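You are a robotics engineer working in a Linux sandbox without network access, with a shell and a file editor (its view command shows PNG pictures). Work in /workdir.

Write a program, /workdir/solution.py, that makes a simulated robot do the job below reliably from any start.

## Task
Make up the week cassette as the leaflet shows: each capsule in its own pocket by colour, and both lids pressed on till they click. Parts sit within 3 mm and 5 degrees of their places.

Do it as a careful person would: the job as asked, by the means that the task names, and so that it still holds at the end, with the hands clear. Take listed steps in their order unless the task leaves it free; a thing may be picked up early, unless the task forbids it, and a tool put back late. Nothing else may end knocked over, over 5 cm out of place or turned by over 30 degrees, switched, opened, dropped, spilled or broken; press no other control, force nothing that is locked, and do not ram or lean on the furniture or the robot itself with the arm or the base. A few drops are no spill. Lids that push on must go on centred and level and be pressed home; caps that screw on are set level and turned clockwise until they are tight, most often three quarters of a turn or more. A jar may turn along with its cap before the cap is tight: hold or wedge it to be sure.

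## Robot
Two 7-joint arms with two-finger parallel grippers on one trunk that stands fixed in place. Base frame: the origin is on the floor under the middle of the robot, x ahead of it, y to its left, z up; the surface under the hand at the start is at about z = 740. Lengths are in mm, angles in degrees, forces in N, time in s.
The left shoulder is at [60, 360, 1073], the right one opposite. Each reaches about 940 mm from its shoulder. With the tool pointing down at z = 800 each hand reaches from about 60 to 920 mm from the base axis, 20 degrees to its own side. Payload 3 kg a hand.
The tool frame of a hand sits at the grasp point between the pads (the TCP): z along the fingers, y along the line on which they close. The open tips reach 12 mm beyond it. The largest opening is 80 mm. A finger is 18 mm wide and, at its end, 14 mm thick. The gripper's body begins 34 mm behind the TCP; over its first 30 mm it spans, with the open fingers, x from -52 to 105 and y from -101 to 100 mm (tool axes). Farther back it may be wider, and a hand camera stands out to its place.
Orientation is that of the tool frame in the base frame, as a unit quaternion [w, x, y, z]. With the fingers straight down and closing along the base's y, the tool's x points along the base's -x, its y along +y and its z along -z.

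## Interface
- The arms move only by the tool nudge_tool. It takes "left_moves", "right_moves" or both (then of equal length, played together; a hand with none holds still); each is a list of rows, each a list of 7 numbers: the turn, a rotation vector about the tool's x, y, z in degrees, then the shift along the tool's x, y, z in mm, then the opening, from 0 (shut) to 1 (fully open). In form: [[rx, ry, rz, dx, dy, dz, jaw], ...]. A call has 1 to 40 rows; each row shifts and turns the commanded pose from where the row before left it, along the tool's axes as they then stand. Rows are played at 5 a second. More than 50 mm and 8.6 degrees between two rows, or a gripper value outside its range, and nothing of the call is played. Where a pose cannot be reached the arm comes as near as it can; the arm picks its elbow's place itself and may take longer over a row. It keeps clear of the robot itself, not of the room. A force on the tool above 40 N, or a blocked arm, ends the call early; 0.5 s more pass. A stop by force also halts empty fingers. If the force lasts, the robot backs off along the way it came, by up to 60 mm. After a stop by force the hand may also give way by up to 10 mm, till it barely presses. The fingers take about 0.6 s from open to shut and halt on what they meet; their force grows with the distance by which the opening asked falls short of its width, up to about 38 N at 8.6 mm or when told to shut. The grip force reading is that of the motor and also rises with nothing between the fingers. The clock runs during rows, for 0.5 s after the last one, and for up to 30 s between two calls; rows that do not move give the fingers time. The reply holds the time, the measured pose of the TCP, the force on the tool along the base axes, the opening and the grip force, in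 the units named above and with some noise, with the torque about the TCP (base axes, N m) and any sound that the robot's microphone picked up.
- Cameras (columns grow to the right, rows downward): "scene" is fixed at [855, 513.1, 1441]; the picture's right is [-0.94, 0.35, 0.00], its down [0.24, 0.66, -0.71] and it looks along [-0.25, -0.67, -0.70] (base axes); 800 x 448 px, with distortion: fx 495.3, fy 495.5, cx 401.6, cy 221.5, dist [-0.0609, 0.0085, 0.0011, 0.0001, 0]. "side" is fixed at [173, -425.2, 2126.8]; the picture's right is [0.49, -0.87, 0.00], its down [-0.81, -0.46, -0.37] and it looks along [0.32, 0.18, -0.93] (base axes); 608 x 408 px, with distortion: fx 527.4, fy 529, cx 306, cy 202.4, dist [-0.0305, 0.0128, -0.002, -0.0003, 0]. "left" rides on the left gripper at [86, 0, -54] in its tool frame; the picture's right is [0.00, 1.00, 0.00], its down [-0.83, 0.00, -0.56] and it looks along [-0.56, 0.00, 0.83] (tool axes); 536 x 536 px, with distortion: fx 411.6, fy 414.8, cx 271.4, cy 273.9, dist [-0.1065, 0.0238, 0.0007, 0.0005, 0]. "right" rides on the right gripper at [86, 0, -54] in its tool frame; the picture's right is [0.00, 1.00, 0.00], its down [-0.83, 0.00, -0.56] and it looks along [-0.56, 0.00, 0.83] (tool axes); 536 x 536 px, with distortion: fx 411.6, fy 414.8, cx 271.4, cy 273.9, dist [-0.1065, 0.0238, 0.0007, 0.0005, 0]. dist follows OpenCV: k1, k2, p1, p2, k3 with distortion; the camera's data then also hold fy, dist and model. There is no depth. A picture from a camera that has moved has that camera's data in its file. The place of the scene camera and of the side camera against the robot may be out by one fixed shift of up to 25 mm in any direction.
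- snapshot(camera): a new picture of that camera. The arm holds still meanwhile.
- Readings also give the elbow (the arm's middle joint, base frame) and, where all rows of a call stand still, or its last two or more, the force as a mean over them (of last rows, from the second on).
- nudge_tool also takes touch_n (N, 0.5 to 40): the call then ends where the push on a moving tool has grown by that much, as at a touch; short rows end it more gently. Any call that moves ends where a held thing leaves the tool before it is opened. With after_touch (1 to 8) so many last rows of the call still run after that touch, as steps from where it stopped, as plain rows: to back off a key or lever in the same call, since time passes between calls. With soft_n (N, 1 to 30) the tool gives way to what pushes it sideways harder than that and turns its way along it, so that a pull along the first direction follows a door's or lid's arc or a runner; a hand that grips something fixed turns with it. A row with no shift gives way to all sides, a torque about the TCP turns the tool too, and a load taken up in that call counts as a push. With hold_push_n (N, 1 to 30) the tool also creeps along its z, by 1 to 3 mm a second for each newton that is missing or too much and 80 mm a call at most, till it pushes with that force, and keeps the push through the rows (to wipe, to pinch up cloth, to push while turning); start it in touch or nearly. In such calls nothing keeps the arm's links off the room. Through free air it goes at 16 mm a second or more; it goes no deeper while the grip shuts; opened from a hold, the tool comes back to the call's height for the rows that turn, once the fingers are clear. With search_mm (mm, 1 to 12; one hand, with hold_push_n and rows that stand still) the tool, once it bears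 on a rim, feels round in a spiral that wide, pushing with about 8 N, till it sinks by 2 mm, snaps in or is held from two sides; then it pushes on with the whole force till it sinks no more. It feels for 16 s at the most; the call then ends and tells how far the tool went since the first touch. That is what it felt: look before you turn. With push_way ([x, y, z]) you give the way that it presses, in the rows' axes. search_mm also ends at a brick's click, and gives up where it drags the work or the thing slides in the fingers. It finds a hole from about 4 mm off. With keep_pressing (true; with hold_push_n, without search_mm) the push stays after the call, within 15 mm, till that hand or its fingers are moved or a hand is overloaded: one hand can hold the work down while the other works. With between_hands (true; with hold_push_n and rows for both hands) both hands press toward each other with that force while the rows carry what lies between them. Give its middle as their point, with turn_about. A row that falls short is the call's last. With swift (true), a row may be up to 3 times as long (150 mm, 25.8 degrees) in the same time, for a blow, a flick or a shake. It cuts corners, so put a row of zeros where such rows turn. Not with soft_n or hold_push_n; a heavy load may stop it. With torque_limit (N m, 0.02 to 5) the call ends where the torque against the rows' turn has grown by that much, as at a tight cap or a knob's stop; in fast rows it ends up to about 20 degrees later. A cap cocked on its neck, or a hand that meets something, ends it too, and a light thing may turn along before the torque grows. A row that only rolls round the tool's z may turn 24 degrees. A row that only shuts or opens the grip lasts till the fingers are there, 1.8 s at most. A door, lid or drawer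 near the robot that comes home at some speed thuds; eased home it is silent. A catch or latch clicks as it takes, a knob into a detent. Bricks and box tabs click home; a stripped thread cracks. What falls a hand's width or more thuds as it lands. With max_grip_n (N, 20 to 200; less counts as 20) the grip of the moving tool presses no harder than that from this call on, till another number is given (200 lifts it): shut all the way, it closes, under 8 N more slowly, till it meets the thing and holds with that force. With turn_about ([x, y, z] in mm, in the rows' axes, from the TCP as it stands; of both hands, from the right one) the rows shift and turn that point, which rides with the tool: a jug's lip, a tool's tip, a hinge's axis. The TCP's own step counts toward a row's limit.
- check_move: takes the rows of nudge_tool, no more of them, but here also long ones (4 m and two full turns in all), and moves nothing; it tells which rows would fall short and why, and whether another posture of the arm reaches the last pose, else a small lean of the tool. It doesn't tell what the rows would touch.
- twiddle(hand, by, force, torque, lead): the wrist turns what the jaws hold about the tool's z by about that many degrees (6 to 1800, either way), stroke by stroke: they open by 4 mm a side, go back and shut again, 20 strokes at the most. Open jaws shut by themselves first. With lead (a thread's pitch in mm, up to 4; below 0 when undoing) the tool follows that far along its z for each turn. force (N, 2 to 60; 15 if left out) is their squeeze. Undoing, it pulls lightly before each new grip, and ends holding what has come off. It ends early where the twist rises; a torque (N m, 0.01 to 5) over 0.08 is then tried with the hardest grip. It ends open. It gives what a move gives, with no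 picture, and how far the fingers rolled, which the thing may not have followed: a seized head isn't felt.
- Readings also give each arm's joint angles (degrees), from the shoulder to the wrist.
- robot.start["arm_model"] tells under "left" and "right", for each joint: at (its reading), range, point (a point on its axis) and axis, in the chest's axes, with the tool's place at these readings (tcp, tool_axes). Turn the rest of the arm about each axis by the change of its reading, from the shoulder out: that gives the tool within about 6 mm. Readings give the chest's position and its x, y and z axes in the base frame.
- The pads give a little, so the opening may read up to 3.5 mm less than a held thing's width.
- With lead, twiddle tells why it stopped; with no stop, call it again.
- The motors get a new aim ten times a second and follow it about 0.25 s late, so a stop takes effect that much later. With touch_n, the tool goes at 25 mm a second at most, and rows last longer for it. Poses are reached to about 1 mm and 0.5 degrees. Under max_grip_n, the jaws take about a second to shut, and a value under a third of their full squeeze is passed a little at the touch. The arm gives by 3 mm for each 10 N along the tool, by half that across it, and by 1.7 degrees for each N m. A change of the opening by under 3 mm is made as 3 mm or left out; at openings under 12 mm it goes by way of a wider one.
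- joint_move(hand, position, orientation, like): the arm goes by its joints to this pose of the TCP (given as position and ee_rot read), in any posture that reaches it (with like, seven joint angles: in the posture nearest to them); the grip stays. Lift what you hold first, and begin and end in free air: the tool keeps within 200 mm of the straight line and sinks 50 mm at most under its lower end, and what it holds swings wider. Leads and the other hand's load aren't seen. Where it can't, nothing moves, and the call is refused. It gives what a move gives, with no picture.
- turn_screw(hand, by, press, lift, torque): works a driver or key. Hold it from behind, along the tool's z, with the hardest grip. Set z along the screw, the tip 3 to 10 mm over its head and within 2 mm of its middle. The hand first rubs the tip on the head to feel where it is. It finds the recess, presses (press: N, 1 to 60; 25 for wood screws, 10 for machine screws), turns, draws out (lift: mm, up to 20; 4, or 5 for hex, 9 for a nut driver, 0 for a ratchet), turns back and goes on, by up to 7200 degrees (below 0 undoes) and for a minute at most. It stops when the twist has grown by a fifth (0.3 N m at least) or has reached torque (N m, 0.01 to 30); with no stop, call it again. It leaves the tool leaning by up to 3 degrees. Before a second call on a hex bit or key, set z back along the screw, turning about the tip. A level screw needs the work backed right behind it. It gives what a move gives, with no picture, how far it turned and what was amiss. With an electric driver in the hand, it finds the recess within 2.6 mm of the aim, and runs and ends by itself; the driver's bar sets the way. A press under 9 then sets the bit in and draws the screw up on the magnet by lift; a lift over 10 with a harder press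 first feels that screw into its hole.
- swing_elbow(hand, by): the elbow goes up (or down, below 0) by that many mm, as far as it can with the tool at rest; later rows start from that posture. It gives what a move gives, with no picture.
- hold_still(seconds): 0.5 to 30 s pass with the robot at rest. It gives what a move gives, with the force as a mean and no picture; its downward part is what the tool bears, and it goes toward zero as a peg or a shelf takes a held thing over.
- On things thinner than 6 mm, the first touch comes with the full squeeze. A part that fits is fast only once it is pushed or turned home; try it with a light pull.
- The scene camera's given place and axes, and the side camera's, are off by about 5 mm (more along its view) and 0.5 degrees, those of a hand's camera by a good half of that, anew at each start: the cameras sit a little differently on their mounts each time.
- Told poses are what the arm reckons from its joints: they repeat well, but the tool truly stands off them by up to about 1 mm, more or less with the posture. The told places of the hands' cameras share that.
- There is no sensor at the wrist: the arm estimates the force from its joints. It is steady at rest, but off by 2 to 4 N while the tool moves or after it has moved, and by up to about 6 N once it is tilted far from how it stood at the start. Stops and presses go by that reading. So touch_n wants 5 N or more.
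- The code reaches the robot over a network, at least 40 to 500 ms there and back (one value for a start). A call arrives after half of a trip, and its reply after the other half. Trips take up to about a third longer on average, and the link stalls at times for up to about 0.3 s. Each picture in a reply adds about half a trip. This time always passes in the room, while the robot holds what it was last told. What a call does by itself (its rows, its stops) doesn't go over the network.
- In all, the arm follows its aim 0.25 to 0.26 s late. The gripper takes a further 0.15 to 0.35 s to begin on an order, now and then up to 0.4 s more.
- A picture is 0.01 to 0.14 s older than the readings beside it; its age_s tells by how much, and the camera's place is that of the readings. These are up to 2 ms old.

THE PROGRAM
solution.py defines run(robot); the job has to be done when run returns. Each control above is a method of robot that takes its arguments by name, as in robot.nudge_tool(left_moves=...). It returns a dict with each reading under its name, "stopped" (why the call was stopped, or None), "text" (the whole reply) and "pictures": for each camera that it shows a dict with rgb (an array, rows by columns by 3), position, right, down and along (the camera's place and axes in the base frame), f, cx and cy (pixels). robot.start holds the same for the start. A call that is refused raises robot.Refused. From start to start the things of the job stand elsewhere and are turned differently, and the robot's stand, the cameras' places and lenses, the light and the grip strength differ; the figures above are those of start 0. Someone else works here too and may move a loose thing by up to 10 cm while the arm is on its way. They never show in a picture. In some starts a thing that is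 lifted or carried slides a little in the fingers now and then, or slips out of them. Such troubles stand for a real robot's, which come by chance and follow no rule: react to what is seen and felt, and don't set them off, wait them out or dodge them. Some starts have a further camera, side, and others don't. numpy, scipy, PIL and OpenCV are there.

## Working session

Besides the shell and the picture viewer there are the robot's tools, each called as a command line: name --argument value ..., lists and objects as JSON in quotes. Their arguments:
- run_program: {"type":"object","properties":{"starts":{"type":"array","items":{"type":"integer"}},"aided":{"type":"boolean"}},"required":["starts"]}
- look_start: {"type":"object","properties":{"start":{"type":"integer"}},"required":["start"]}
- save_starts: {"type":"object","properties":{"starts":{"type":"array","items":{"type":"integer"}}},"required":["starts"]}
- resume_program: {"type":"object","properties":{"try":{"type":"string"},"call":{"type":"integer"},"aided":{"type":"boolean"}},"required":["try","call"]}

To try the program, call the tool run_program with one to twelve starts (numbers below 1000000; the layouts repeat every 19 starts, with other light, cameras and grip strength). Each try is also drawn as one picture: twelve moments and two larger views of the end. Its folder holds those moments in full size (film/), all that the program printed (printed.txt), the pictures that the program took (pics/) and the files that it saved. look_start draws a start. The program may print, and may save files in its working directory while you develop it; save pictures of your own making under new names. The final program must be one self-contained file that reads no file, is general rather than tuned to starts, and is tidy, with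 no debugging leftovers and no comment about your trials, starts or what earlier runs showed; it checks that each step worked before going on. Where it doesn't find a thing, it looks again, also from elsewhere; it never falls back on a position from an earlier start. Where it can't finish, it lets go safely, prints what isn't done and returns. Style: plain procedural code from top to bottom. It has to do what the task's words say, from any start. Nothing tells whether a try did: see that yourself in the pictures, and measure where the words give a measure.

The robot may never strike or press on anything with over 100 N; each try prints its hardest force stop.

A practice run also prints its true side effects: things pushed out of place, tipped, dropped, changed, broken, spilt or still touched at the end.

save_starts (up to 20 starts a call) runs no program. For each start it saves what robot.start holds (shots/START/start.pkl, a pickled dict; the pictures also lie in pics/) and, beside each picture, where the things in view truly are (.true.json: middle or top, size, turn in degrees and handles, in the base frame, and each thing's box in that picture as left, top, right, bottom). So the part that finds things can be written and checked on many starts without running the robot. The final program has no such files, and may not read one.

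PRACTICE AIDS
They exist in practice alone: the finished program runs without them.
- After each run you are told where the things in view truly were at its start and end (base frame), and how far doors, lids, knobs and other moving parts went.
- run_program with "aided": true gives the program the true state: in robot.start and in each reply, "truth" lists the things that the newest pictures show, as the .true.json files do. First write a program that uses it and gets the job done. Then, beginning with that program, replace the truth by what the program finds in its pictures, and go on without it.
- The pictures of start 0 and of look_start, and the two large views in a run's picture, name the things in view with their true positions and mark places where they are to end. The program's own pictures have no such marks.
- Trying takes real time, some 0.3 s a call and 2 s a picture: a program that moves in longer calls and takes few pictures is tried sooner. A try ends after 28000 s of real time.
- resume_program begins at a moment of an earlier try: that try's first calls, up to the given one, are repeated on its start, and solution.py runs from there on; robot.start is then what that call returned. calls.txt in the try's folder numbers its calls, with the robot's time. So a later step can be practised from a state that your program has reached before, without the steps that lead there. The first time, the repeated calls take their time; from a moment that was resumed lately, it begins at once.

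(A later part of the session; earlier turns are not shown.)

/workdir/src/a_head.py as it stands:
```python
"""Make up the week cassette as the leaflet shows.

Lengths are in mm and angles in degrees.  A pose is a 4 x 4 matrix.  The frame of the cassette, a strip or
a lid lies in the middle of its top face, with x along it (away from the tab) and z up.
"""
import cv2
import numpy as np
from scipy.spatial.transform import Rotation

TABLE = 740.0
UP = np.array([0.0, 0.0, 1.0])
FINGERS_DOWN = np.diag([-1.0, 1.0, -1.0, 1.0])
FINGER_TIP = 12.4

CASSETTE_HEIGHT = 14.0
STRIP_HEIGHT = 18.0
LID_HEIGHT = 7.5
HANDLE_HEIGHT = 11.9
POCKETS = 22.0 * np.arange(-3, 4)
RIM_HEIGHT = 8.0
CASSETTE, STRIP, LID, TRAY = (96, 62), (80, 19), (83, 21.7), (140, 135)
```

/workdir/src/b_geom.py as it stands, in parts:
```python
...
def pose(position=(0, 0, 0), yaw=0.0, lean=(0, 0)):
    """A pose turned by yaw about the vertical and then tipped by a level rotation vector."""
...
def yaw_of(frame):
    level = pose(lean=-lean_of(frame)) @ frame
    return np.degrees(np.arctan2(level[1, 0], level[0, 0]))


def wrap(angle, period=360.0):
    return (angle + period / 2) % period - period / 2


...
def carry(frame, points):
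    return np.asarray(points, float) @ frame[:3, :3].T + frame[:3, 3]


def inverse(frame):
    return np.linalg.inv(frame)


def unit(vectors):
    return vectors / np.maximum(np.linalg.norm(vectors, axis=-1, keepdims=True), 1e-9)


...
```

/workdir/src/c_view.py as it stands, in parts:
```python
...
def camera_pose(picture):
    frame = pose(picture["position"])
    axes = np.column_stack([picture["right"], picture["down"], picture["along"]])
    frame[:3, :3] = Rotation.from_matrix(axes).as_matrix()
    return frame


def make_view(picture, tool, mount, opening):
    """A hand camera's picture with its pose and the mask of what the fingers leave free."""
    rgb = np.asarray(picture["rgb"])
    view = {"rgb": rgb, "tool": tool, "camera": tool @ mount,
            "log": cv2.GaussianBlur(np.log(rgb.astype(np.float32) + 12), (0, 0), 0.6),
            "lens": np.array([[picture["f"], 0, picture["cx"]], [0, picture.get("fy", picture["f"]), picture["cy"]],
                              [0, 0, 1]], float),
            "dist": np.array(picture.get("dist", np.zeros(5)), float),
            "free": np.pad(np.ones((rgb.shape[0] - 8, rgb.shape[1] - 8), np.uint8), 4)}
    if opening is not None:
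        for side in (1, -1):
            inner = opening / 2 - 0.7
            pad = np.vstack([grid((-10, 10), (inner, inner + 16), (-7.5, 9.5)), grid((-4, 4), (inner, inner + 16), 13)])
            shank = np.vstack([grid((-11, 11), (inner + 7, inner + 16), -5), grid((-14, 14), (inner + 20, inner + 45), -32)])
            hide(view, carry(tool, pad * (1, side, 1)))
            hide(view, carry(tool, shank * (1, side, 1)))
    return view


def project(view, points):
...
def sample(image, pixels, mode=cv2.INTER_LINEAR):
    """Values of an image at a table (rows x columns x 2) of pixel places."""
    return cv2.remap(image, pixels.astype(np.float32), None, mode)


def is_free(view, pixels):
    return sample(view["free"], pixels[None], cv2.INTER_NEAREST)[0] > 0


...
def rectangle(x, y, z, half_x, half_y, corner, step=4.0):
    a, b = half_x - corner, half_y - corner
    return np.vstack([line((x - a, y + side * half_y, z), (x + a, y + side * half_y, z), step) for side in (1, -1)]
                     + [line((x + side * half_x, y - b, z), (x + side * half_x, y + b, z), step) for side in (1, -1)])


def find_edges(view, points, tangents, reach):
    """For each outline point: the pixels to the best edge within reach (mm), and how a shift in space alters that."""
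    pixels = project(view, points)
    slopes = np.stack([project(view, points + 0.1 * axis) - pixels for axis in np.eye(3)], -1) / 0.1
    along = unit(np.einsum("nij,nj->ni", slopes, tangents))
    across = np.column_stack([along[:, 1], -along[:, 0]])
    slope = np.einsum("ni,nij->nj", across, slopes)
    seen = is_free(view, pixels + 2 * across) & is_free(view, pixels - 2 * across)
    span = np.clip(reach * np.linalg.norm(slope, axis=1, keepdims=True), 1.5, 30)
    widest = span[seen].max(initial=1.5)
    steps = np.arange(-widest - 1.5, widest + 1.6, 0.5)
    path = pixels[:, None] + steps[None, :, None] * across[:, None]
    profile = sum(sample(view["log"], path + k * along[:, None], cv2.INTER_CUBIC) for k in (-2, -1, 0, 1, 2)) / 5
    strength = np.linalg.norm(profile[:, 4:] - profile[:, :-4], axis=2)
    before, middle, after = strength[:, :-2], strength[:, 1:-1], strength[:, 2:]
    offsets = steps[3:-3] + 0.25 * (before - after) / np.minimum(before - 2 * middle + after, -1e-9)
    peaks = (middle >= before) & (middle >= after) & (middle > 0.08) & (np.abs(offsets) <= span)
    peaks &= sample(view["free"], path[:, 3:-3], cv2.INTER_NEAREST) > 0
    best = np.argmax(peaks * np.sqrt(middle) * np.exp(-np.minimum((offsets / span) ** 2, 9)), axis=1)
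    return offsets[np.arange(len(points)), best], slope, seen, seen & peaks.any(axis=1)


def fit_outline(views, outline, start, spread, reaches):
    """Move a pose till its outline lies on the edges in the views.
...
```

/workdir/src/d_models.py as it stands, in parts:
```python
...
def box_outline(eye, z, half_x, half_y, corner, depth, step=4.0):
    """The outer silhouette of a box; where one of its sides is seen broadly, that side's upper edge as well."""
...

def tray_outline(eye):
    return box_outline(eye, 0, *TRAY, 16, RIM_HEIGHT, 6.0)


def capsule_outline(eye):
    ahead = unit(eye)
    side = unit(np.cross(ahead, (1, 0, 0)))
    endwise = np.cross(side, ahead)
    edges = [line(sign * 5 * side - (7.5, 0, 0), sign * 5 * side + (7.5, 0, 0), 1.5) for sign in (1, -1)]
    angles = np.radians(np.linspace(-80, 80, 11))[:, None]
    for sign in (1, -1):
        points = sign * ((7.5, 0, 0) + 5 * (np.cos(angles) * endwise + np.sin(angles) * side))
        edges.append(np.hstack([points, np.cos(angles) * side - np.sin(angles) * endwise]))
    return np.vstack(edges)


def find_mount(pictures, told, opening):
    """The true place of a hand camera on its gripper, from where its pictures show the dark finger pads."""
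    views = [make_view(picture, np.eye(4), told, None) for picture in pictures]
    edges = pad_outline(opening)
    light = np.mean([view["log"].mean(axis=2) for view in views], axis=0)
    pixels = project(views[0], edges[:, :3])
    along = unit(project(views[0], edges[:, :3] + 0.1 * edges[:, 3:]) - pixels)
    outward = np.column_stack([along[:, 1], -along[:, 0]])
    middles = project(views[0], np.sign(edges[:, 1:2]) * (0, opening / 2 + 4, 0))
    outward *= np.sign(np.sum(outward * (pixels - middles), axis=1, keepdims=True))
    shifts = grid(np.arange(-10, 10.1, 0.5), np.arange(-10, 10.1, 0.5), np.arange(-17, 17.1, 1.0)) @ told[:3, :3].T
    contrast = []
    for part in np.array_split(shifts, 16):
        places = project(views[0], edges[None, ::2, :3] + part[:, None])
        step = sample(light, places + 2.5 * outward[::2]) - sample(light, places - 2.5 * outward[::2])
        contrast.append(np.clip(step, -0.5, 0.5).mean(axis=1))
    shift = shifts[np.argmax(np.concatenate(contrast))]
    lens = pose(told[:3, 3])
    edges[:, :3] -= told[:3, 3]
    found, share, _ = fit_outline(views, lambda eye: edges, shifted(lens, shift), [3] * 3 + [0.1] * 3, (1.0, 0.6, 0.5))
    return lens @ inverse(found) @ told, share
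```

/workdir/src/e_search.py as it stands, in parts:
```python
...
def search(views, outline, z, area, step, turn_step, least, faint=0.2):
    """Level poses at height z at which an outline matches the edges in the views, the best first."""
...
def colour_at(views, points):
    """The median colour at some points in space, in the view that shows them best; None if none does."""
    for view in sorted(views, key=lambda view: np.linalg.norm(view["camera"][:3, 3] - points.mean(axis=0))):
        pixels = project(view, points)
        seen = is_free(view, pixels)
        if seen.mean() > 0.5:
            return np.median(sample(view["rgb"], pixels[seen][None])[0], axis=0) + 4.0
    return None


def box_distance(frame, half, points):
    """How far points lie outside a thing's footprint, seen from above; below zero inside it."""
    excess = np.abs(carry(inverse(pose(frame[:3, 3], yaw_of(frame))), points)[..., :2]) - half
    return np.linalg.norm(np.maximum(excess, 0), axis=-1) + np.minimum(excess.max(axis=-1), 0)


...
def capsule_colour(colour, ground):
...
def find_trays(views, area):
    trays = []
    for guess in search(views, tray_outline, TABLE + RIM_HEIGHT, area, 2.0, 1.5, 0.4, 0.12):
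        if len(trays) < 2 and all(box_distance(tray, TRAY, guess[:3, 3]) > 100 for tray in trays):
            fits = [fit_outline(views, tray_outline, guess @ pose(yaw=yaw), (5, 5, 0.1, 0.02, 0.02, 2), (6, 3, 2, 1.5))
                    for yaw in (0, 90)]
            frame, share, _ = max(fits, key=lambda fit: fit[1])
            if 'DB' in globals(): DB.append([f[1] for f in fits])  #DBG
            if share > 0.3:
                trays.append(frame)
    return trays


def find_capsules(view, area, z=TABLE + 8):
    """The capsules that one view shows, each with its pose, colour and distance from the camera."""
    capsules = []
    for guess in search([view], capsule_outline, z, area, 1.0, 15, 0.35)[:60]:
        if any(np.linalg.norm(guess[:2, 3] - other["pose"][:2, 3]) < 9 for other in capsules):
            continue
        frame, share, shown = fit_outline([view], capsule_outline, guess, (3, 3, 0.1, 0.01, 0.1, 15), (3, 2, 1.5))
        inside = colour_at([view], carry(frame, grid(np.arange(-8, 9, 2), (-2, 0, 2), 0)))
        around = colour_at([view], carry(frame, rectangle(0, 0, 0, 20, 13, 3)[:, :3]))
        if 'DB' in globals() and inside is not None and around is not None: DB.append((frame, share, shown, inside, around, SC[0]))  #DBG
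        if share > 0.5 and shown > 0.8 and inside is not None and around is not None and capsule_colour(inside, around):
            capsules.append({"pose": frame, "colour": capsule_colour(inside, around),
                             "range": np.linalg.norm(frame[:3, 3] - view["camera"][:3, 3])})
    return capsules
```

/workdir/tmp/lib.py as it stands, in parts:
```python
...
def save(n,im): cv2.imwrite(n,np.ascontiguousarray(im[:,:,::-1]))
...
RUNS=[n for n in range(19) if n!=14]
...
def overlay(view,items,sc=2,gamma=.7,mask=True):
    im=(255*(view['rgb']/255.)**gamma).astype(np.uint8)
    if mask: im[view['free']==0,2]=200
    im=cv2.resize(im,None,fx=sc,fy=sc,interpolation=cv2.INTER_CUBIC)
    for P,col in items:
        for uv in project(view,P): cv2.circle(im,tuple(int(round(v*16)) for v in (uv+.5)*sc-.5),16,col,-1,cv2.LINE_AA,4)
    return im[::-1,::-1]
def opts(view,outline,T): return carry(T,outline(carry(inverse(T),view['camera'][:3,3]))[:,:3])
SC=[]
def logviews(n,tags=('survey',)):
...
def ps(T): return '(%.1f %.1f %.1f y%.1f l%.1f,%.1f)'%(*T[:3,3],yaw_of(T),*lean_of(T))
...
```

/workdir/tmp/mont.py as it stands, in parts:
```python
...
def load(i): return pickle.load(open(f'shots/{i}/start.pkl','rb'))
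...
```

```bash
cd /workdir; cat > tmp/s4.py <<'E'
exec(open('/workdir/tmp/lib.py').read())
B=pickle.load(open('tmp/big.pkl','rb')); M=pickle.load(open('tmp/mounts.pkl','rb')); told,mount=M[0,'right']
L=pickle.load(open('runs/004_start0/log.pkl','rb'))
def vw(e): return make_view(e['pic'],camera_pose(e['pic'])@inverse(told),mount,e['r']['right_width'])
ims=[]
for i,t in ((16,1),(22,0)):
    v=vw(L[i]); T=B[0]['T'][t]
    ims.append(overlay(v,[(carry(T,rectangle(0,0,z,140-d,135-d,10,10)[:,:3]),c) for z,d,c in ((0,0,(255,0,0)),(0,4,(0,255,0)),(-8,0,(255,255,0)))],1.6,mask=False))
V,_=logviews(5); T=B[5]['T'][1]@pose(yaw=90)
im2=[overlay(v,[(carry(T,rectangle(0,0,z,140-d,135-d,10,20)[:,:3]),c) for z,d,c in ((0,0,(255,0,0)),(0,4,(0,255,0)),(-8,0,(255,255,0)))],1.6,mask=False) for v in (V[1],V[6])]
save('tmp/a.png',np.vstack([np.hstack(ims),np.hstack(im2)]))
E
python3 tmp/s4.py
```

```text
(no output)
```

View /workdir/tmp/a.png

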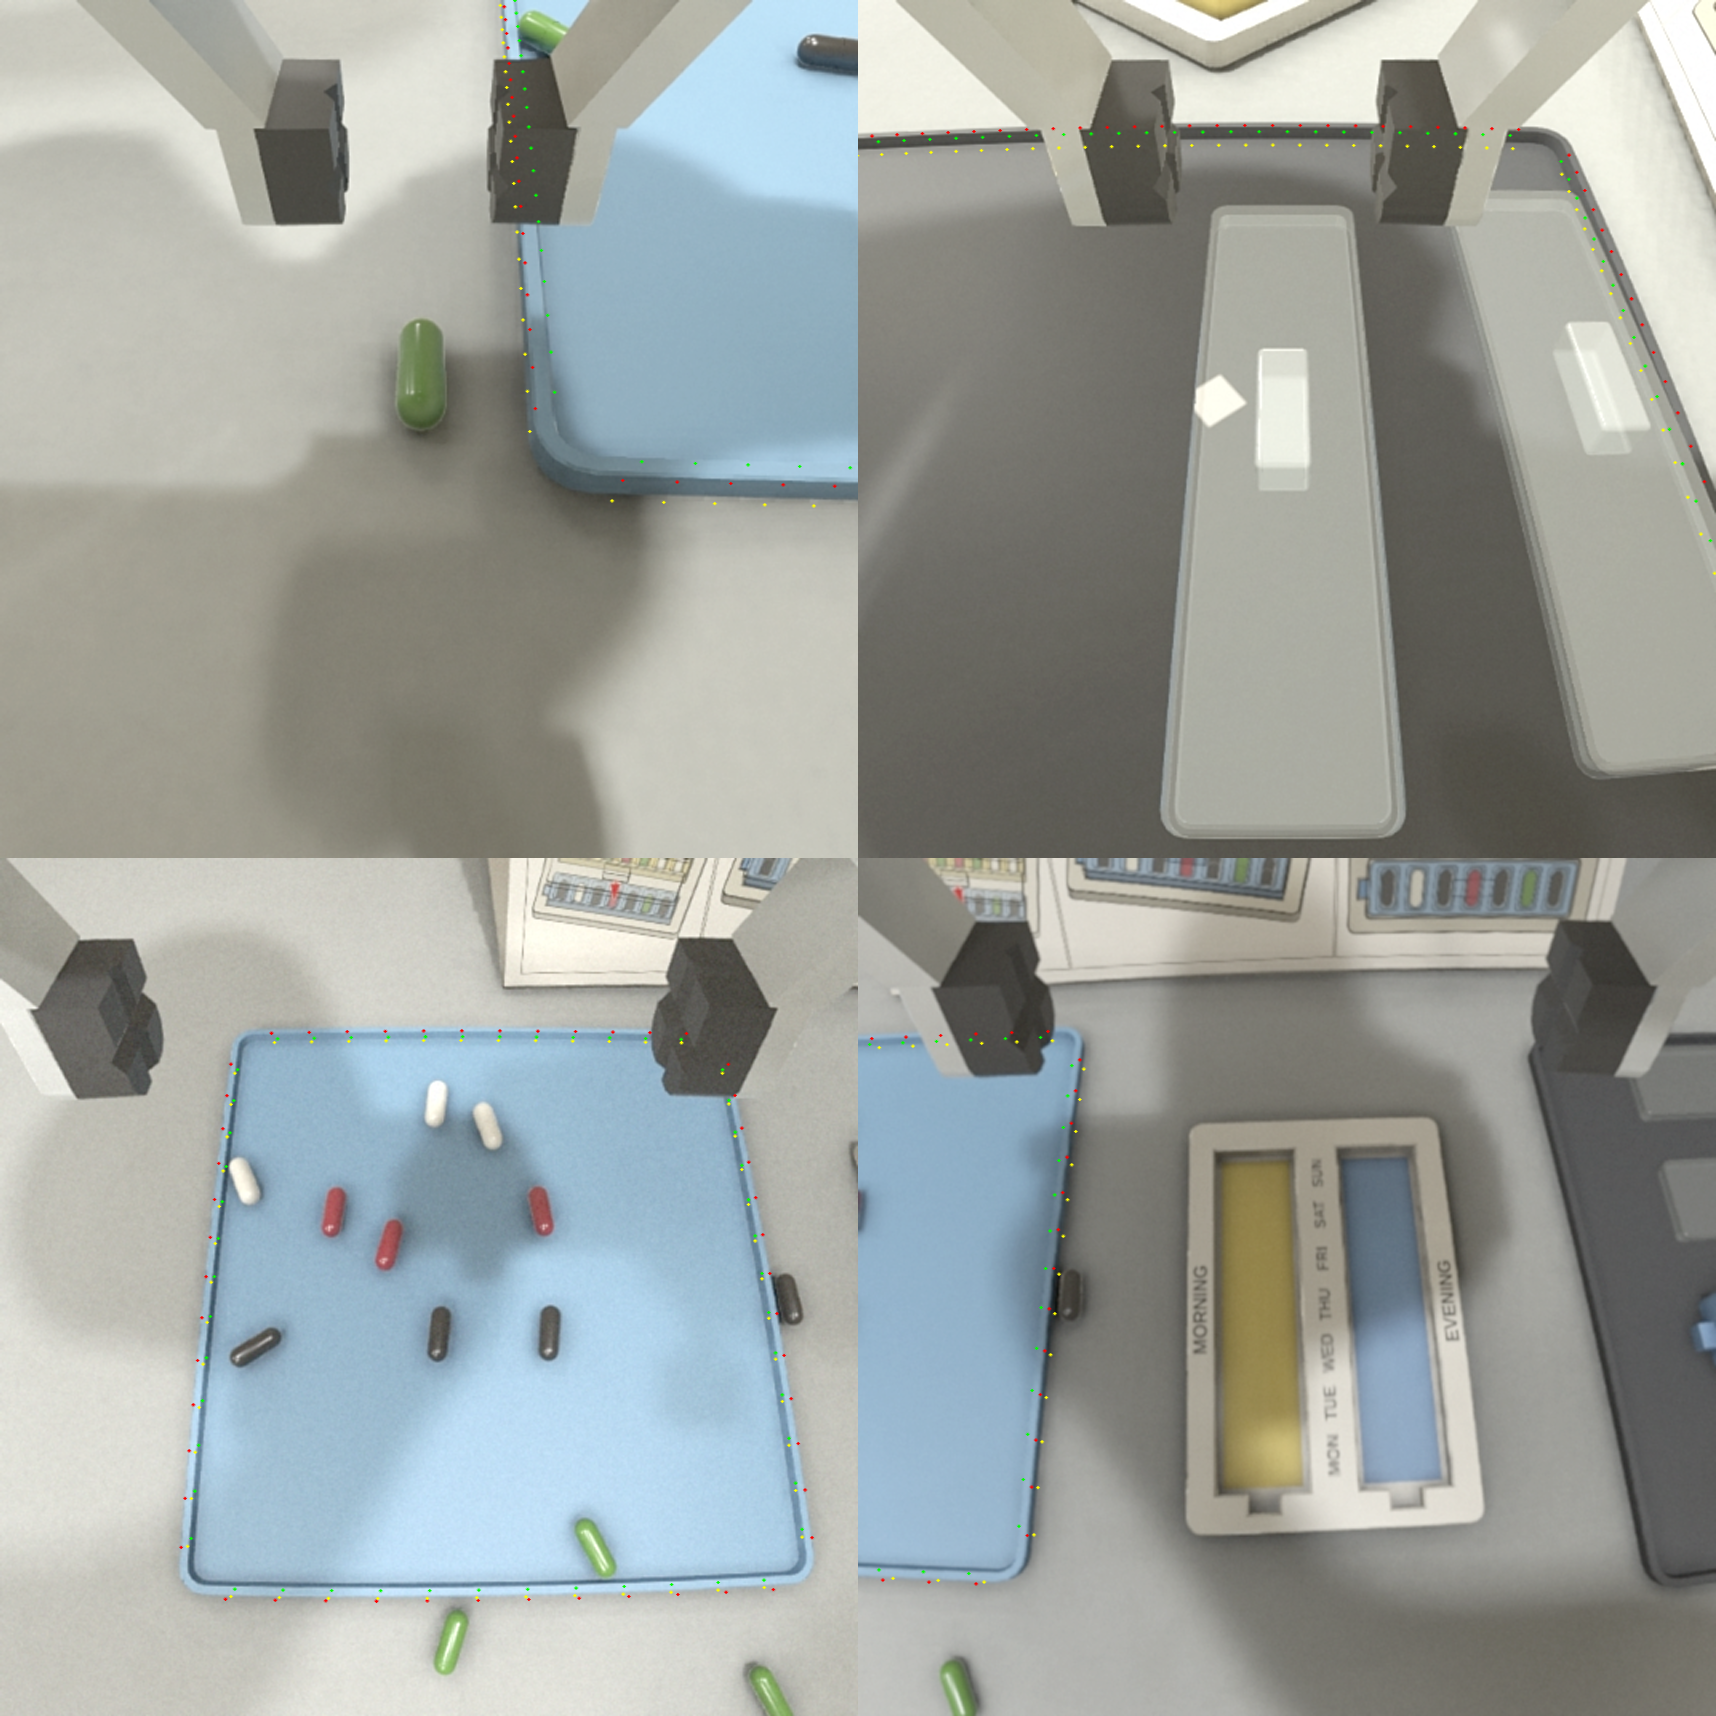

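```bash
cd /workdir; python3 - <<'E'
s=open('src/d_models.py').read()
a=s.index('def tray_outline'); b=s.index('def capsule_outline')
s=s[:a]+'''def tray_outline(eye):
    inner = rectangle(0, 0, 0, TRAY[0] - RIM_WIDTH, TRAY[1] - RIM_WIDTH, 12, 6.0)
    return np.vstack([box_outline(eye, 0, *TRAY, 16, RIM_HEIGHT, 6.0), inner])


'''+s[b:]
open('src/d_models.py','w').write(s)
s=open('src/a_head.py').read()
s=s.replace('RIM_HEIGHT = 8.0\n','RIM_HEIGHT, RIM_WIDTH, TRAY_FLOOR = 8.0, 4.0, 4.0\n')
open('src/a_head.py','w').write(s)
s=open('src/e_search.py').read()
a=s.index('            fits = [fit_outline(views, tray'); b=s.index('            if share > 0.3:\n                trays')
s=s[:a]+'''            frame, share, _ = fit_outline(views, tray_outline, guess, (3, 3, 0.1, 0.02, 0.02, 1), (3, 2, 1.5))
            if 'DB' in globals(): DB.append(share)  #DBG
'''+s[b:]
open('src/e_search.py','w').write(s)
E
cat > tmp/s5.py <<'E'
exec(open('/workdir/tmp/lib.py').read())
B=pickle.load(open('tmp/big.pkl','rb'))
DB=[]; R=[]
NM={'mor':'green','bee':'red','cal':'white','bla':'black'}
for n in RUNS:
    V,T=logviews(n); area=(300,950,-750,450); DB.clear(); Tr=find_trays(V,area); B[n]['T']=Tr
    print(n,*['%.0f,%.0f,%.0f'%(*t[:2,3],yaw_of(t)) for t in Tr],np.array(DB),end=' ')
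    T=[t for t in T if 'caps' in t['name']]; TP=np.array([t['centre'] for t in T]); t0=time.time()
    taken=[(B[n]['C'],CASSETTE)]+[(s,STRIP) for s in B[n]['S'].values()]+[(s,LID) for s in B[n]['L']]
    for k,v in enumerate(V):
        c=v['camera'][:3,3]; DB.clear()
        find_capsules(v,(c[0]-90,min(c[0]+330,845 if n not in (5,11,15,17,18,6) else 875),c[1]-230,c[1]+230))
        for f,sh,shown,ins,ar,_ in DB:
            if min(box_distance(a,b,f[:3,3]) for a,b in taken)<2: continue
            d=np.linalg.norm(TP[:,:2]-f[:2,3],axis=1); i=d.argmin()
            R.append(dict(n=n,k=k,f=f,share=sh,shown=shown,ins=ins,ar=ar,d=d[i],true=NM[T[i]['name'][:3]] if d[i]<7 else None,i=i,dy=wrap(yaw_of(f)-T[i]['yaw'],180),got=capsule_colour(ins,ar)))
    print('%.1fs'%(time.time()-t0))
pickle.dump(R,open('tmp/caps.pkl','wb')); pickle.dump(B,open('tmp/big.pkl','wb'))
E
python3 tmp/s5.py; cat > tmp/s6.py <<'E'
exec(open('/workdir/tmp/lib.py').read())
R=pickle.load(open('tmp/caps.pkl','rb'))
for c in ('green','red','white','black'):
    A=[r for r in R if r['true']==c and r['shown']>.8]
    F=np.array([[r['share'],r['d'],abs(r['dy']),np.log(r['ins'][0]/r['ins'][1]),np.log(r['ins'][1]/r['ins'][2]),np.log(r['ins'].mean()/r['ar'].mean())] for r in A])
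    print(c,len(A),'wrong',sum(r['got']!=c for r in A)); print(np.percentile(F,[0,2,50,98,100],axis=0))
for n in RUNS:
    A=[r for r in R if r['n']==n and r['shown']>.8 and r['share']>.5 and r['got']]
    print(n,len({r['i'] for r in A if r['true']}),'extra',[(r['k'],*np.round(r['f'][:2,3]).astype(int).tolist(),r['got'][0],round(float(r['share']),2)) for r in A if not r['true']])
E
python3 tmp/s6.py
```

```text
0 680,77,-0 666,-483,8 [0.77 0.5 ] 2.5s
1 670,-374,2 671,193,3 [0.71 0.67] 2.4s
2 658,-429,-0 657,142,4 [0.55 0.49] 2.3s
3 668,90,0 664,-502,178 [0.62 0.59] 2.6s
4 654,-376,179 677,177,-0 [0.48 0.61] 2.8s
5 715,-302,4 717,222,0 [0.58 0.61] 2.4s
6 705,-474,167 715,70,0 [0.71 0.61] 2.6s
7 677,-383,0 669,192,4 [0.55 0.67] 2.6s
8 659,-474,82 664,124,-0 [0.51 0.78] 2.6s
9 697,-567,178 662,74,-0 [0.76 0.66] 2.5s
10 664,-454,4 670,149,179 [0.45 0.65] 2.8s
11 723,-486,179 720,65,0 [0.61 0.66] 2.6s
12 662,-587,5 660,25,0 [0.78 0.72] 2.6s
13 659,-449,85 665,125,-0 [0.53 0.77] 2.6s
15 692,-351,173 729,192,179 [0.61 0.55] 2.3s
16 658,-380,0 674,165,178 [0.51 0.8 ] 2.4s
17 724,-423,87 709,138,177 [0.45 0.58] 2.3s
18 714,-512,0 713,75,-0 [0.43 0.72] 2.3s
green 201 wrong 4
[[ 0.48  0.1   0.01 -0.45  0.33 -0.84]
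 [ 0.52  0.23  0.03 -0.44  0.41 -0.73]
 [ 0.71  1.33  1.23 -0.31  0.68 -0.43]
 [ 1.    4.    8.32 -0.18  0.89 -0.14]
 [ 1.    5.57 15.73 -0.12  0.94 -0.09]]
red 168 wrong 2
[[ 0.38  0.04  0.    0.03 -0.2  -0.81]
 [ 0.52  0.26  0.03  0.55 -0.15 -0.75]
 [ 0.67  1.29  1.74  0.89 -0.05 -0.5 ]
 [ 0.93  4.58  6.61  1.04  0.07 -0.29]
 [ 0.95  5.25  7.77  1.07  0.1  -0.12]]
white 129 wrong 2
[[ 0.33  0.04  0.   -0.16 -0.07 -0.41]
 [ 0.83  0.29  0.02 -0.03  0.03  0.28]
 [ 1.    1.43  0.45  0.03  0.09  0.46]
 [ 1.    3.63  3.54  0.11  0.17  0.57]
 [ 1.    6.11 29.68  0.12  0.2   0.63]]
black 180 wrong 0
[[ 0.45  0.08  0.02 -0.08 -0.04 -1.19]
 [ 0.5   0.13  0.02 -0.06 -0.02 -1.17]
 [ 0.67  1.3   1.46  0.04  0.08 -0.99]
 [ 0.99  3.83  7.41  0.15  0.17 -0.55]
 [ 1.    4.11  9.66  0.18  0.22 -0.42]]
0 13 extra [(2, 645, -26, 'b', 0.69), (3, 598, -563, 'w', 0.64), (4, 542, -520, 'b', 0.79), (4, 547, -415, 'w', 0.64), (4, 662, -500, 'b', 0.62), (5, 742, -412, 'b', 0.62), (5, 788, -350, 'b', 0.69), (6, 644, -25, 'b', 0.88), (7, 646, -25, 'b', 0.74)]
1 13 extra [(1, 646, 119, 'b', 0.6), (2, 645, 121, 'b', 0.6), (3, 683, -433, 'b', 0.58), (4, 808, -361, 'b', 0.69), (5, 808, -375, 'b', 0.6), (5, 810, -416, 'b', 0.64), (5, 809, -396, 'b', 0.62), (5, 806, -319, 'b', 0.55), (5, 805, -298, 'b', 0.62), (5, 807, -334, 'b', 0.62), (5, 807, -359, 'b', 0.64), (5, 665, -332, 'b', 0.67), (6, 645, 120, 'b', 0.88), (6, 788, -229, 'b', 0.55), (8, 464, -256, 'b', 0.74), (8, 427, -385, 'b', 0.64), (8, 445, -323, 'b', 0.69), (8, 450, -305, 'b', 0.71), (8, 461, -266, 'b', 0.67), (8, 435, -357, 'b', 0.57), (8, 442, -331, 'b', 0.57), (8, 681, -411, 'b', 0.69), (8, 456, -284, 'b', 0.57), (8, 440, -341, 'b', 0.67), (8, 432, -365, 'b', 0.6), (8, 682, -426, 'b', 0.69), (8, 680, -384, 'b', 0.79), (8, 679, -360, 'b',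 0.74)]
2 13 extra [(2, 652, 64, 'b', 0.76), (3, 636, -507, 'b', 0.52), (4, 799, -438, 'b', 0.64), (4, 799, -361, 'b', 0.57), (4, 799, -498, 'b', 0.57), (4, 799, -428, 'b', 0.6), (4, 799, -466, 'b', 0.76), (4, 799, -380, 'b', 0.57), (4, 799, -481, 'b', 0.55), (4, 799, -542, 'b', 0.57), (5, 799, -423, 'b', 0.62), (5, 799, -372, 'b', 0.69), (5, 798, -397, 'b', 0.76), (5, 799, -385, 'b', 0.74), (5, 799, -460, 'b', 0.67), (5, 798, -488, 'b', 0.71), (5, 799, -474, 'b', 0.6), (5, 637, -343, 'w', 0.64), (5, 625, -343, 'w', 0.64), (5, 765, -228, 'b', 0.57), (6, 651, 64, 'b', 0.64), (7, 653, 65, 'b', 0.67), (8, 670, -414, 'b', 0.67), (8, 670, -396, 'b', 0.69), (8, 642, -342, 'w', 0.57)]
3 13 extra [(2, 622, -9, 'b', 0.71), (3, 445, -456, 'b', 0.55), (3, 551, -374, 'b', 0.64), (4, 806, -489, 'b', 0.6), (4, 805, -532, 'b', 0.57), (4, 804, -575, 'b', 0.57), (4, 805, -514, 'b', 0.79), (4, 804, -566, 'b', 0.55), (4, 804, -556, 'b', 0.57), (4, 808, -452, 'b', 0.6), (4, 633, -422, 'w', 0.55), (4, 803, -586, 'b', 0.69), (4, 648, -422, 'w', 0.6), (4, 663, -492, 'b', 0.52), (5, 699, -265, 'b', 0.67), (5, 808, -391, 'b', 0.62), (6, 623, -7, 'b', 0.86), (6, 833, -40, 'w', 0.62), (7, 625, -8, 'b', 0.81)]
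4 13 extra [(1, 693, 98, 'b', 0.62), (2, 691, 100, 'b', 0.55), (2, 663, -47, 'b', 0.55), (2, 712, -62, 'b', 0.52), (3, 579, -434, 'w', 0.64), (4, 793, -440, 'b', 0.52), (4, 796, -401, 'b', 0.52), (4, 797, -368, 'b', 0.52), (5, 791, -438, 'b', 0.57), (5, 794, -384, 'b', 0.52), (5, 792, -409, 'b', 0.52), (5, 796, -325, 'b', 0.6), (5, 794, -356, 'b', 0.57), (5, 795, -336, 'b', 0.67), (6, 691, 99, 'b', 0.6), (7, 690, 98, 'b', 0.69), (8, 570, -453, 'w', 0.63), (8, 558, -452, 'w', 0.74), (8, 640, -177, 'b', 0.52), (8, 578, -448, 'w', 0.61)]
5 13 extra [(1, 702, 84, 'b', 0.81), (2, 701, 83, 'b', 0.64), (5, 590, -283, 'b', 0.67), (5, 850, -253, 'b', 0.6), (6, 702, 82, 'b', 0.95), (7, 702, 82, 'b', 0.81)]
6 13 extra [(2, 664, 11, 'b', 0.62), (5, 764, -208, 'b', 0.64), (5, 686, -250, 'b', 0.57), (5, 755, -213, 'b', 0.62), (5, 738, -222, 'b', 0.69), (5, 714, -234, 'b', 0.74), (5, 727, -228, 'b', 0.64), (5, 703, -241, 'b', 0.62), (6, 664, 11, 'b', 0.64), (8, 600, -323, 'b', 0.52)]
7 13 extra [(1, 645, 119, 'b', 0.67), (2, 644, 118, 'b', 0.64), (5, 814, -337, 'b', 0.52), (5, 674, -333, 'b', 0.79), (6, 644, 122, 'b', 0.64), (8, 488, -339, 'b', 0.81), (8, 684, -369, 'b', 0.52), (8, 684, -399, 'b', 0.57), (8, 684, -317, 'b', 0.64), (8, 498, -334, 'b', 0.83)]
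8 13 extra [(2, 634, 49, 'b', 0.69), (3, 653, -474, 'b', 0.69), (3, 561, -374, 'w', 0.79), (3, 561, -526, 'w', 0.79), (4, 782, -503, 'b', 0.76), (4, 790, -456, 'b', 0.55), (4, 795, -422, 'b', 0.57), (4, 784, -492, 'b', 0.62), (4, 791, -438, 'b', 0.52), (4, 787, -471, 'b', 0.57), (4, 776, -549, 'b', 0.71), (4, 780, -515, 'b', 0.55), (4, 774, -560, 'b', 0.86), (4, 792, -363, 'b', 0.6), (5, 785, -492, 'b', 0.52), (5, 792, -428, 'b', 0.62), (5, 786, -464, 'b', 0.69), (5, 784, -480, 'b', 0.74), (5, 789, -441, 'b', 0.74), (5, 711, -351, 'b', 0.57), (6, 635, 50, 'b', 0.74), (7, 635, 49, 'b', 0.62), (8, 521, -275, 'b', 0.55), (8, 704, -349, 'b', 0.62), (8, 558, -375, 'w', 0.52)]
9 13 extra [(2, 655, 6, 'b', 0.62), (2, 834, 1, 'w', 0.57), (3, 689, -533, 'b', 0.67), (3, 690, -549, 'b', 0.71), (3, 691, -568, 'b', 0.62), (4, 566, -614, 'b', 0.52), (4, 830, -598, 'b', 0.64), (4, 831, -572, 'b', 0.6), (4, 832, -553, 'b', 0.67), (4, 828, -632, 'b', 0.69), (4, 829, -610, 'b', 0.74), (4, 832, -541, 'b', 0.69), (5, 682, -308, 'b', 0.55), (6, 656, 10, 'b', 0.64), (6, 835, 6, 'w', 0.57), (7, 659, 9, 'b', 0.6)]
10 13 extra [(2, 658, 48, 'b', 0.62), (3, 680, -501, 'b', 0.64), (3, 681, -512, 'b', 0.55), (3, 567, -406, 'w', 0.58), (3, 602, -559, 'w', 0.52), (4, 809, -515, 'b', 0.62), (4, 570, -408, 'w', 0.64), (4, 807, -493, 'b', 0.74), (4, 800, -386, 'b', 0.57), (5, 801, -400, 'b', 0.6), (5, 800, -390, 'b', 0.52), (5, 540, -448, 'b', 0.79), (5, 685, -212, 'b', 0.86), (5, 538, -436, 'b', 0.79), (5, 665, -327, 'b', 0.69), (6, 654, 49, 'b', 0.6), (7, 656, 49, 'b', 0.67), (8, 673, -418, 'b', 0.74), (8, 671, -398, 'b', 0.79), (8, 560, -407, 'w', 0.81), (8, 608, -211, 'b', 0.62), (8, 591, -211, 'b', 0.57), (8, 530, -210, 'b', 0.52), (8, 563, -211, 'b', 0.52)]
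11 13 extra [(0, 563, 41, 'g', 0.65), (2, 725, -31, 'b', 0.69), (3, 650, -439, 'w', 0.54), (3, 646, -508, 'w', 0.52), (4, 856, -537, 'b', 0.74), (4, 857, -511, 'b', 0.76), (4, 677, -382, 'w', 0.64), (5, 817, -71, 'b', 0.76), (6, 725, -31, 'b', 0.67), (8, 619, -402, 'w', 0.55)]
12 13 extra [(0, 534, 448, 'b', 0.69), (0, 496, 456, 'b', 0.69), (0, 542, 445, 'b', 0.69), (3, 591, -599, 'w', 0.57), (4, 545, -645, 'b', 0.76), (4, 547, -669, 'b', 0.74), (4, 544, -636, 'b', 0.76), (4, 806, -610, 'b', 0.79), (4, 797, -513, 'b', 0.76), (4, 803, -572, 'b', 0.71), (4, 804, -591, 'b', 0.71), (4, 801, -554, 'b', 0.57), (4, 799, -541, 'b', 0.74), (4, 809, -642, 'b', 0.64), (4, 543, -622, 'b', 0.81), (4, 666, -627, 'b', 0.86), (5, 581, -336, 'b', 0.55), (5, 708, -307, 'b', 0.55), (5, 797, -502, 'b', 0.57), (5, 678, -314, 'b', 0.67), (5, 597, -334, 'b', 0.6), (6, 648, -80, 'b', 0.98), (7, 648, -79, 'b', 0.67)]
13 13 extra [(2, 649, 6, 'b', 0.62), (3, 564, -505, 'w', 0.64), (3, 570, -355, 'w', 0.62), (4, 779, -514, 'b', 0.55), (4, 780, -503, 'b', 0.6), (4, 781, -493, 'b', 0.64), (4, 785, -452, 'b', 0.6), (4, 789, -410, 'b', 0.55), (4, 783, -467, 'b', 0.55), (4, 787, -431, 'b', 0.55), (4, 783, -480, 'b', 0.52), (4, 791, -383, 'b', 0.52), (5, 787, -414, 'b', 0.52), (5, 781, -507, 'b', 0.56), (5, 781, -479, 'b', 0.57), (5, 783, -456, 'b', 0.55), (5, 784, -446, 'b', 0.57), (5, 785, -429, 'b', 0.6), (5, 789, -389, 'b', 0.52), (5, 561, -354, 'w', 0.67), (6, 651, 8, 'b', 0.6), (6, 835, 52, 'w', 0.67), (6, 830, -122, 'w', 0.62), (6, 833, -5, 'w', 0.64), (7, 652, 7, 'b', 0.67), (8, 552, -355, 'w', 0.76), (8, 518, -171, 'b', 0.52)]
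15 13 extra [(1, 698, 120, 'b', 0.62), (2, 698, 120, 'b', 0.57), (5, 826, -416, 'b', 0.66), (5, 825, -390, 'b', 0.6), (5, 561, -402, 'b', 0.6), (5, 829, -364, 'b', 0.62), (5, 562, -383, 'b', 0.57), (5, 564, -370, 'b', 0.52), (5, 572, -320, 'b', 0.64), (5, 576, -282, 'b', 0.6), (5, 824, -399, 'b', 0.71), (5, 573, -307, 'b', 0.6), (5, 565, -360, 'b', 0.52), (5, 831, -351, 'b', 0.71), (5, 574, -295, 'b', 0.6), (5, 578, -267, 'b', 0.52), (5, 569, -329, 'b', 0.62), (5, 833, -327, 'b', 0.6), (5, 724, -174, 'b', 0.52), (6, 696, 120, 'b', 0.62), (7, 697, 120, 'b', 0.6), (8, 695, -415, 'b', 0.57), (8, 698, -355, 'b', 0.64), (8, 693, -393, 'b', 0.71)]
16 13 extra [(1, 642, 94, 'b', 0.64), (2, 642, 94, 'b', 0.57), (3, 465, -374, 'b', 0.69), (4, 701, -503, 'b', 0.62), (4, 689, -504, 'b', 0.69), (5, 799, -344, 'b', 0.57), (5, 802, -392, 'b', 0.52), (5, 799, -356, 'b', 0.52), (5, 801, -305, 'b', 0.55), (6, 642, 97, 'b', 0.67), (6, 785, -242, 'b', 0.52), (7, 644, 97, 'b', 0.62), (8, 471, -376, 'b', 0.67), (8, 483, -371, 'b', 0.64), (8, 602, -216, 'b', 0.6)]
17 13 extra [(2, 694, 80, 'b', 0.74), (3, 523, -581, 'b', 0.69), (4, 858, -452, 'b', 0.71), (4, 856, -492, 'b', 0.74), (4, 543, -535, 'b', 0.64), (4, 545, -549, 'b', 0.76), (5, 862, -381, 'b', 0.67), (5, 861, -397, 'b', 0.76), (5, 861, -409, 'b', 0.74), (5, 863, -365, 'b', 0.71), (5, 777, -206, 'b', 0.55), (5, 754, -205, 'b', 0.55), (6, 694, 79, 'b', 0.64), (7, 697, 79, 'b', 0.71), (8, 628, -209, 'b', 0.62)]
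18 13 extra [(2, 684, 0, 'b', 0.6), (3, 494, -559, 'b', 0.81), (4, 852, -540, 'b', 0.79), (4, 850, -447, 'b', 0.71), (4, 850, -485, 'b', 0.74), (4, 850, -470, 'b', 0.74), (4, 851, -507, 'b', 0.71), (4, 709, -514, 'b', 0.64), (4, 853, -631, 'b', 0.55), (5, 763, -259, 'b', 0.52), (5, 744, -292, 'b', 0.57), (6, 686, 0, 'b', 0.62), (7, 689, 0, 'b', 0.62)]
```

```bash
cd /workdir; python3 - <<'E'
s=open('src/d_models.py').read()
a=s.index('def tray_outline'); b=s.index('def capsule_outline')
s=s[:a]+'''def tray_outline(eye):
    return box_outline(eye, 0, *TRAY, 16, RIM_HEIGHT, 6.0)


'''+s[b:]
open('src/d_models.py','w').write(s)
s=open('src/c_view.py').read()
s=s.replace('''    rgb = np.asarray(picture["rgb"])
    view = {"rgb": rgb, "tool": tool, "camera": tool @ mount,
            "log": cv2.GaussianBlur(np.log(rgb.astype(np.float32) + 12), (0, 0), 0.6),
''','''    rgb = cv2.GaussianBlur(np.asarray(picture["rgb"], np.float32), (0, 0), 0.6) + 4
    view = {"rgb": rgb, "log": np.log(rgb + 8), "tool": tool, "camera": tool @ mount,
''')
s=s.replace('sample(view["log"], path + k','sample(view["rgb"], path + k')
s=s.replace("strength = np.linalg.norm(profile[:, 4:] - profile[:, :-4], axis=2)","strength = np.linalg.norm(profile[:, 4:] - profile[:, :-4], axis=2) / (profile.mean(axis=(1, 2))[:, None] + 8)")
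open('src/c_view.py','w').write(s)
s=open('src/e_search.py').read()
s=s.replace(', axis=0) + 4.0',', axis=0)')
a=s.index('def find_capsules')
s=s[:a]+'''def judge_capsule(view, frame):
    """The colour of the capsule at this pose, or None unless it stands out from the ground on every side."""
    rim = capsule_outline(carry(inverse(frame), view["camera"][:3, 3]))[:, :3]
    axis = np.clip(rim, -7.5, 7.5) * (1, 0, 0)
    inner, outer = (project(view, carry(frame, axis + scale * (rim - axis))) for scale in (0.55, 1.45))
    if is_free(view, outer).mean() < 0.8:
        return None
    inside, outside = (sample(view["rgb"], pixels[None])[0] for pixels in (inner, outer))
    colour, ground = np.median(inside, axis=0), np.median(outside, axis=0)
    contrast = np.log(outside / colour) @ unit(np.log(ground / colour))
    weakest = min(np.median(part) for part in np.split(contrast, (10, 20, 31)))
    ends = min(np.median(contrast[23:28]), np.median(contrast[34:39]))
    if 'DB' in globals(): DB.append([frame, weakest, ends, np.median(contrast), colour, ground])  #DBG
    return capsule_colour(colour, ground)


def find_capsules(view, area, z=TABLE + 8):
    """The capsules that one view shows, each with its pose, colour and distance from the camera."""
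    capsules = []
    for j, guess in enumerate(search([view], capsule_outline, z, area, 1.0, 15, 0.35)[:60]):
        if any(np.linalg.norm(guess[:2, 3] - other["pose"][:2, 3]) < 9 for other in capsules):
            continue
        frame, share, shown = fit_outline([view], capsule_outline, guess, (3, 3, 0.1, 0.01, 0.1, 15), (3, 2, 1.5))
        k = len(DB)
        colour = judge_capsule(view, frame)
        if len(DB) > k: DB[-1] += [share, SC[j]]
        if share > 0.5 and colour:
            capsules.append({"pose": frame, "colour": colour,
                             "range": np.linalg.norm(frame[:3, 3] - view["camera"][:3, 3])})
    return capsules
'''
open('src/e_search.py','w').write(s)
s=open('tmp/s5.py').read()
s=s.replace("for f,sh,shown,ins,ar,_ in DB:","for f,wk,en,md,ins,ar,sh,sc in DB:").replace("shown=shown,","wk=wk,en=en,md=md,sc=sc,")
s=s.replace("print('%.1fs'%(time.time()-t0))","print(end='; ')")
open('tmp/s5.py','w').write(s)
E
sed -i 's/(255\*(view\[.rgb.\]\/255.)\*\*gamma)/(255*(view["rgb"]\/260.)**gamma)/' tmp/lib.py
python3 tmp/s5.py; cat > tmp/s6.py <<'E'
exec(open('/workdir/tmp/lib.py').read())
R=pickle.load(open('tmp/caps.pkl','rb'))
from collections import Counter
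for r in R:
    if not r['true'] and r['got']=='black' and r['f'][1,3]>-90 and r['f'][1,3]<130 and 615<r['f'][0,3]<730 and r['k'] in (1,2,6,7) and r['sc']>.5: r['true']='black'; r['d']=0; r['dy']=0; r['i']=13
ft=lambda r:[r['share'],r['sc'],r['wk'],r['en'],r['md'],r['en']/r['md'],np.log(r['ins'][0]/r['ins'][1]),np.log(r['ins'][1]/r['ins'][2]),np.log(r['ins'].mean()/r['ar'].mean())]
print('\nshare sc wk en md en/md rg gb light')
for c in ('green','red','white','black'):
    A=[r for r in R if r['true']==c]
    print(c,len(A),'wrong',sum(r['got']!=c for r in A)); print(np.percentile([ft(r) for r in A],[0,2,50,100],axis=0))
for c in ('green','red','white','black'):
    A=[r for r in R if not r['true'] and r['got']==c]
    if A: print('false',c,len(A)); print(np.percentile([ft(r) for r in A],[50,98,100],axis=0)[:,:6])
E
python3 tmp/s6.py
```

```text
0 665,-485,7 680,77,-0 [0.74 0.95] ; 1 673,-372,3 671,193,3 [0.56 0.71] ; 2 662,-429,0 660,145,5 [0.78 0.74] ; 3 671,-506,178 668,94,0 [0.95 0.74] ; 4 659,-375,177 677,177,-0 [0.53 0.64] ; 5 719,-300,4 716,223,0 [0.87 0.8 ] ; 6 706,-471,167 715,74,-0 [0.84 0.78] ; 7 681,-380,0 669,196,4 [0.8  0.86] ; 8 647,-473,172 661,121,0 [0.78 0.74] ; 9 697,-567,178 665,72,-0 [0.81 0.56] ; 10 670,-458,5 673,152,179 [0.52 0.74] ; 11 723,-489,179 719,64,1 [0.81 0.51] ; 12 669,-586,5 664,25,0 [0.99 0.99] ; 13 646,-451,175 665,121,-0 [0.79 0.75] ; 15 696,-348,173 729,195,179 [0.93 0.79] ; 16 656,-378,-0 675,169,178 [0.56 0.91] ; 17 726,-425,177 708,140,176 [0.83 0.49] ; 18 717,-512,1 713,75,0 [0.73 0.69] ; 
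share sc wk en md en/md rg gb light
green 203 wrong 8
[[ 0.52  0.38  0.17 -0.05   nan   nan -0.45  0.14 -0.66]
 [ 0.58  0.49  0.31  0.35   nan   nan -0.44  0.36 -0.6 ]
 [ 0.86  0.66  0.68  0.83   nan   nan -0.33  0.71 -0.36]
 [ 1.    0.81  1.08  1.28   nan   nan -0.06  0.9  -0.08]]
red 167 wrong 1
[[ 0.5   0.45  0.26  0.62  0.69  0.6  -0.01 -0.18 -0.66]
 [ 0.6   0.49  0.48  0.75  0.79  0.81  0.57 -0.16 -0.61]
 [ 0.76  0.72  0.92  1.13  1.19  0.99  0.81 -0.07 -0.38]
 [ 1.    0.85  1.32  1.54  1.58  1.14  1.01  0.08  0.02]]
white 128 wrong 2
[[ 0.33  0.43  0.19  0.22  0.3   0.37 -0.19 -0.09 -0.24]
 [ 0.58  0.6   0.45  0.4   0.69  0.49 -0.04  0.02  0.34]
 [ 0.95  0.76  0.85  0.84  1.04  0.85  0.02  0.08  0.55]
 [ 1.    0.85  1.23  1.44  1.57  1.25  0.11  0.19  0.87]]
black 234 wrong 0
[[ 0.55  0.45  0.07  0.63  0.87  0.61 -0.11 -0.1  -1.16]
 [ 0.59  0.6   0.71  0.9   1.04  0.73 -0.08 -0.06 -1.1 ]
 [ 0.76  0.77  1.16  1.46  1.55  0.98  0.02  0.05 -0.88]
 [ 1.    0.89  1.9   2.05  2.02  1.28  0.14  0.18 -0.47]]
false green 1
[[0.62 0.49 0.48 0.44 0.67 0.66]
 [0.62 0.49 0.48 0.44 0.67 0.66]
 [0.62 0.49 0.48 0.44 0.67 0.66]]
false white 59
[[ 0.58  0.39 -0.26  0.01  0.61  0.03]
 [ 0.78  0.5   1.13  1.13  1.48  1.09]
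 [ 0.83  0.55  1.2   1.22  1.57  1.16]]
false black 313
[[0.51 0.48 0.98 0.02 1.18 0.02]
 [0.79 0.54 1.38 0.34 1.59 0.29]
 [0.83 0.63 1.64 1.19 1.8  0.94]]/workdir/src/e_search.py:135: RuntimeWarning: divide by zero encountered in log
  contrast = np.log(outside / colour) @ unit(np.log(ground / colour))
/workdir/src/e_search.py:135: RuntimeWarning: invalid value encountered in matmul
  contrast = np.log(outside / colour) @ unit(np.log(ground / colour))
```

```bash
cd /workdir; cat > tmp/s7.py <<'E'
exec(open('/workdir/tmp/lib.py').read())
M=pickle.load(open('tmp/mounts.pkl','rb')); told,mount=M[0,'right']
L=pickle.load(open('runs/004_start0/log.pkl','rb'))
def vw(e,m=True): return make_view(e['pic'],camera_pose(e['pic'])@inverse(told),mount,e['r']['right_width'] if m else None)
def crop(v,T,sc,h=150):
    im=overlay(v,[(opts(v,capsule_outline,T),(255,0,0))],sc,mask=False)[::-1,::-1]; c=(project(v,T[:3,3])*sc).astype(int)
    return np.pad(im,((h,h),(h,h),(0,0)))[c[1]:c[1]+2*h,c[0]:c[0]+2*h][::-1,::-1]
ims=[]
for idx,g in (((10,11),pose((426,-62,745),52)),((16,17),pose((516,-32,745),92))):
    V=[vw(L[i]) for i in idx]; T,sh,_=fit_outline(V,capsule_outline,g,(3,3,3,.01,2,15),(4,2,1,1)); print(ps(T),sh)
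    ims+=[crop(v,T,2.5) for v in V]
    for v in V: print('   single',ps(fit_outline([v],capsule_outline,g,(3,3,.01,.01,.1,15),(4,2,1,1))[0]))
for i in (12,13,14):
    v=vw(L[i],False); g=v['tool']@pose((0,0,8))@FINGERS_DOWN; T,sh,_=fit_outline([v],capsule_outline,g,(3,.3,1,.01,3,2),(3,2,1,1)); print(ps(inverse(v['tool']@FINGERS_DOWN)@T),sh); ims.append(crop(v,T,2.5))
R=pickle.load(open('tmp/caps.pkl','rb'))
for n,c in ((3,'black'),(3,'red'),(5,'black'),(9,'green'),(9,'white')):
    r=[r for r in R if r['n']==n and r['true']==c][2]; V,_=logviews(n); ims.append(crop(V[r['k']],r['f'],6))
save('tmp/a.png',np.vstack([np.hstack(ims[k:k+4]) for k in (0,4,8)]))
E
python3 tmp/s7.py
```

```text
(427.5 -60.7 744.6 y52.2 l0.1,-0.1) 1.0
   single (427.2 -60.9 745.0 y52.4 l-0.0,0.0)
   single (427.3 -61.0 745.0 y52.4 l-0.0,0.0)
(516.9 -31.3 744.9 y92.0 l-0.2,-0.0) 0.9761904761904762
   single (517.2 -31.4 745.0 y92.2 l-0.0,-0.0)
   single (516.8 -31.4 745.0 y91.8 l-0.0,-0.0)
(1.0 0.0 -7.9 y0.1 l0.0,-1.1) 0.9761904761904762
(1.2 0.2 -7.9 y-0.3 l0.0,-0.7) 0.9285714285714286
(0.9 0.1 -7.9 y1.0 l0.0,-1.3) 1.0
```

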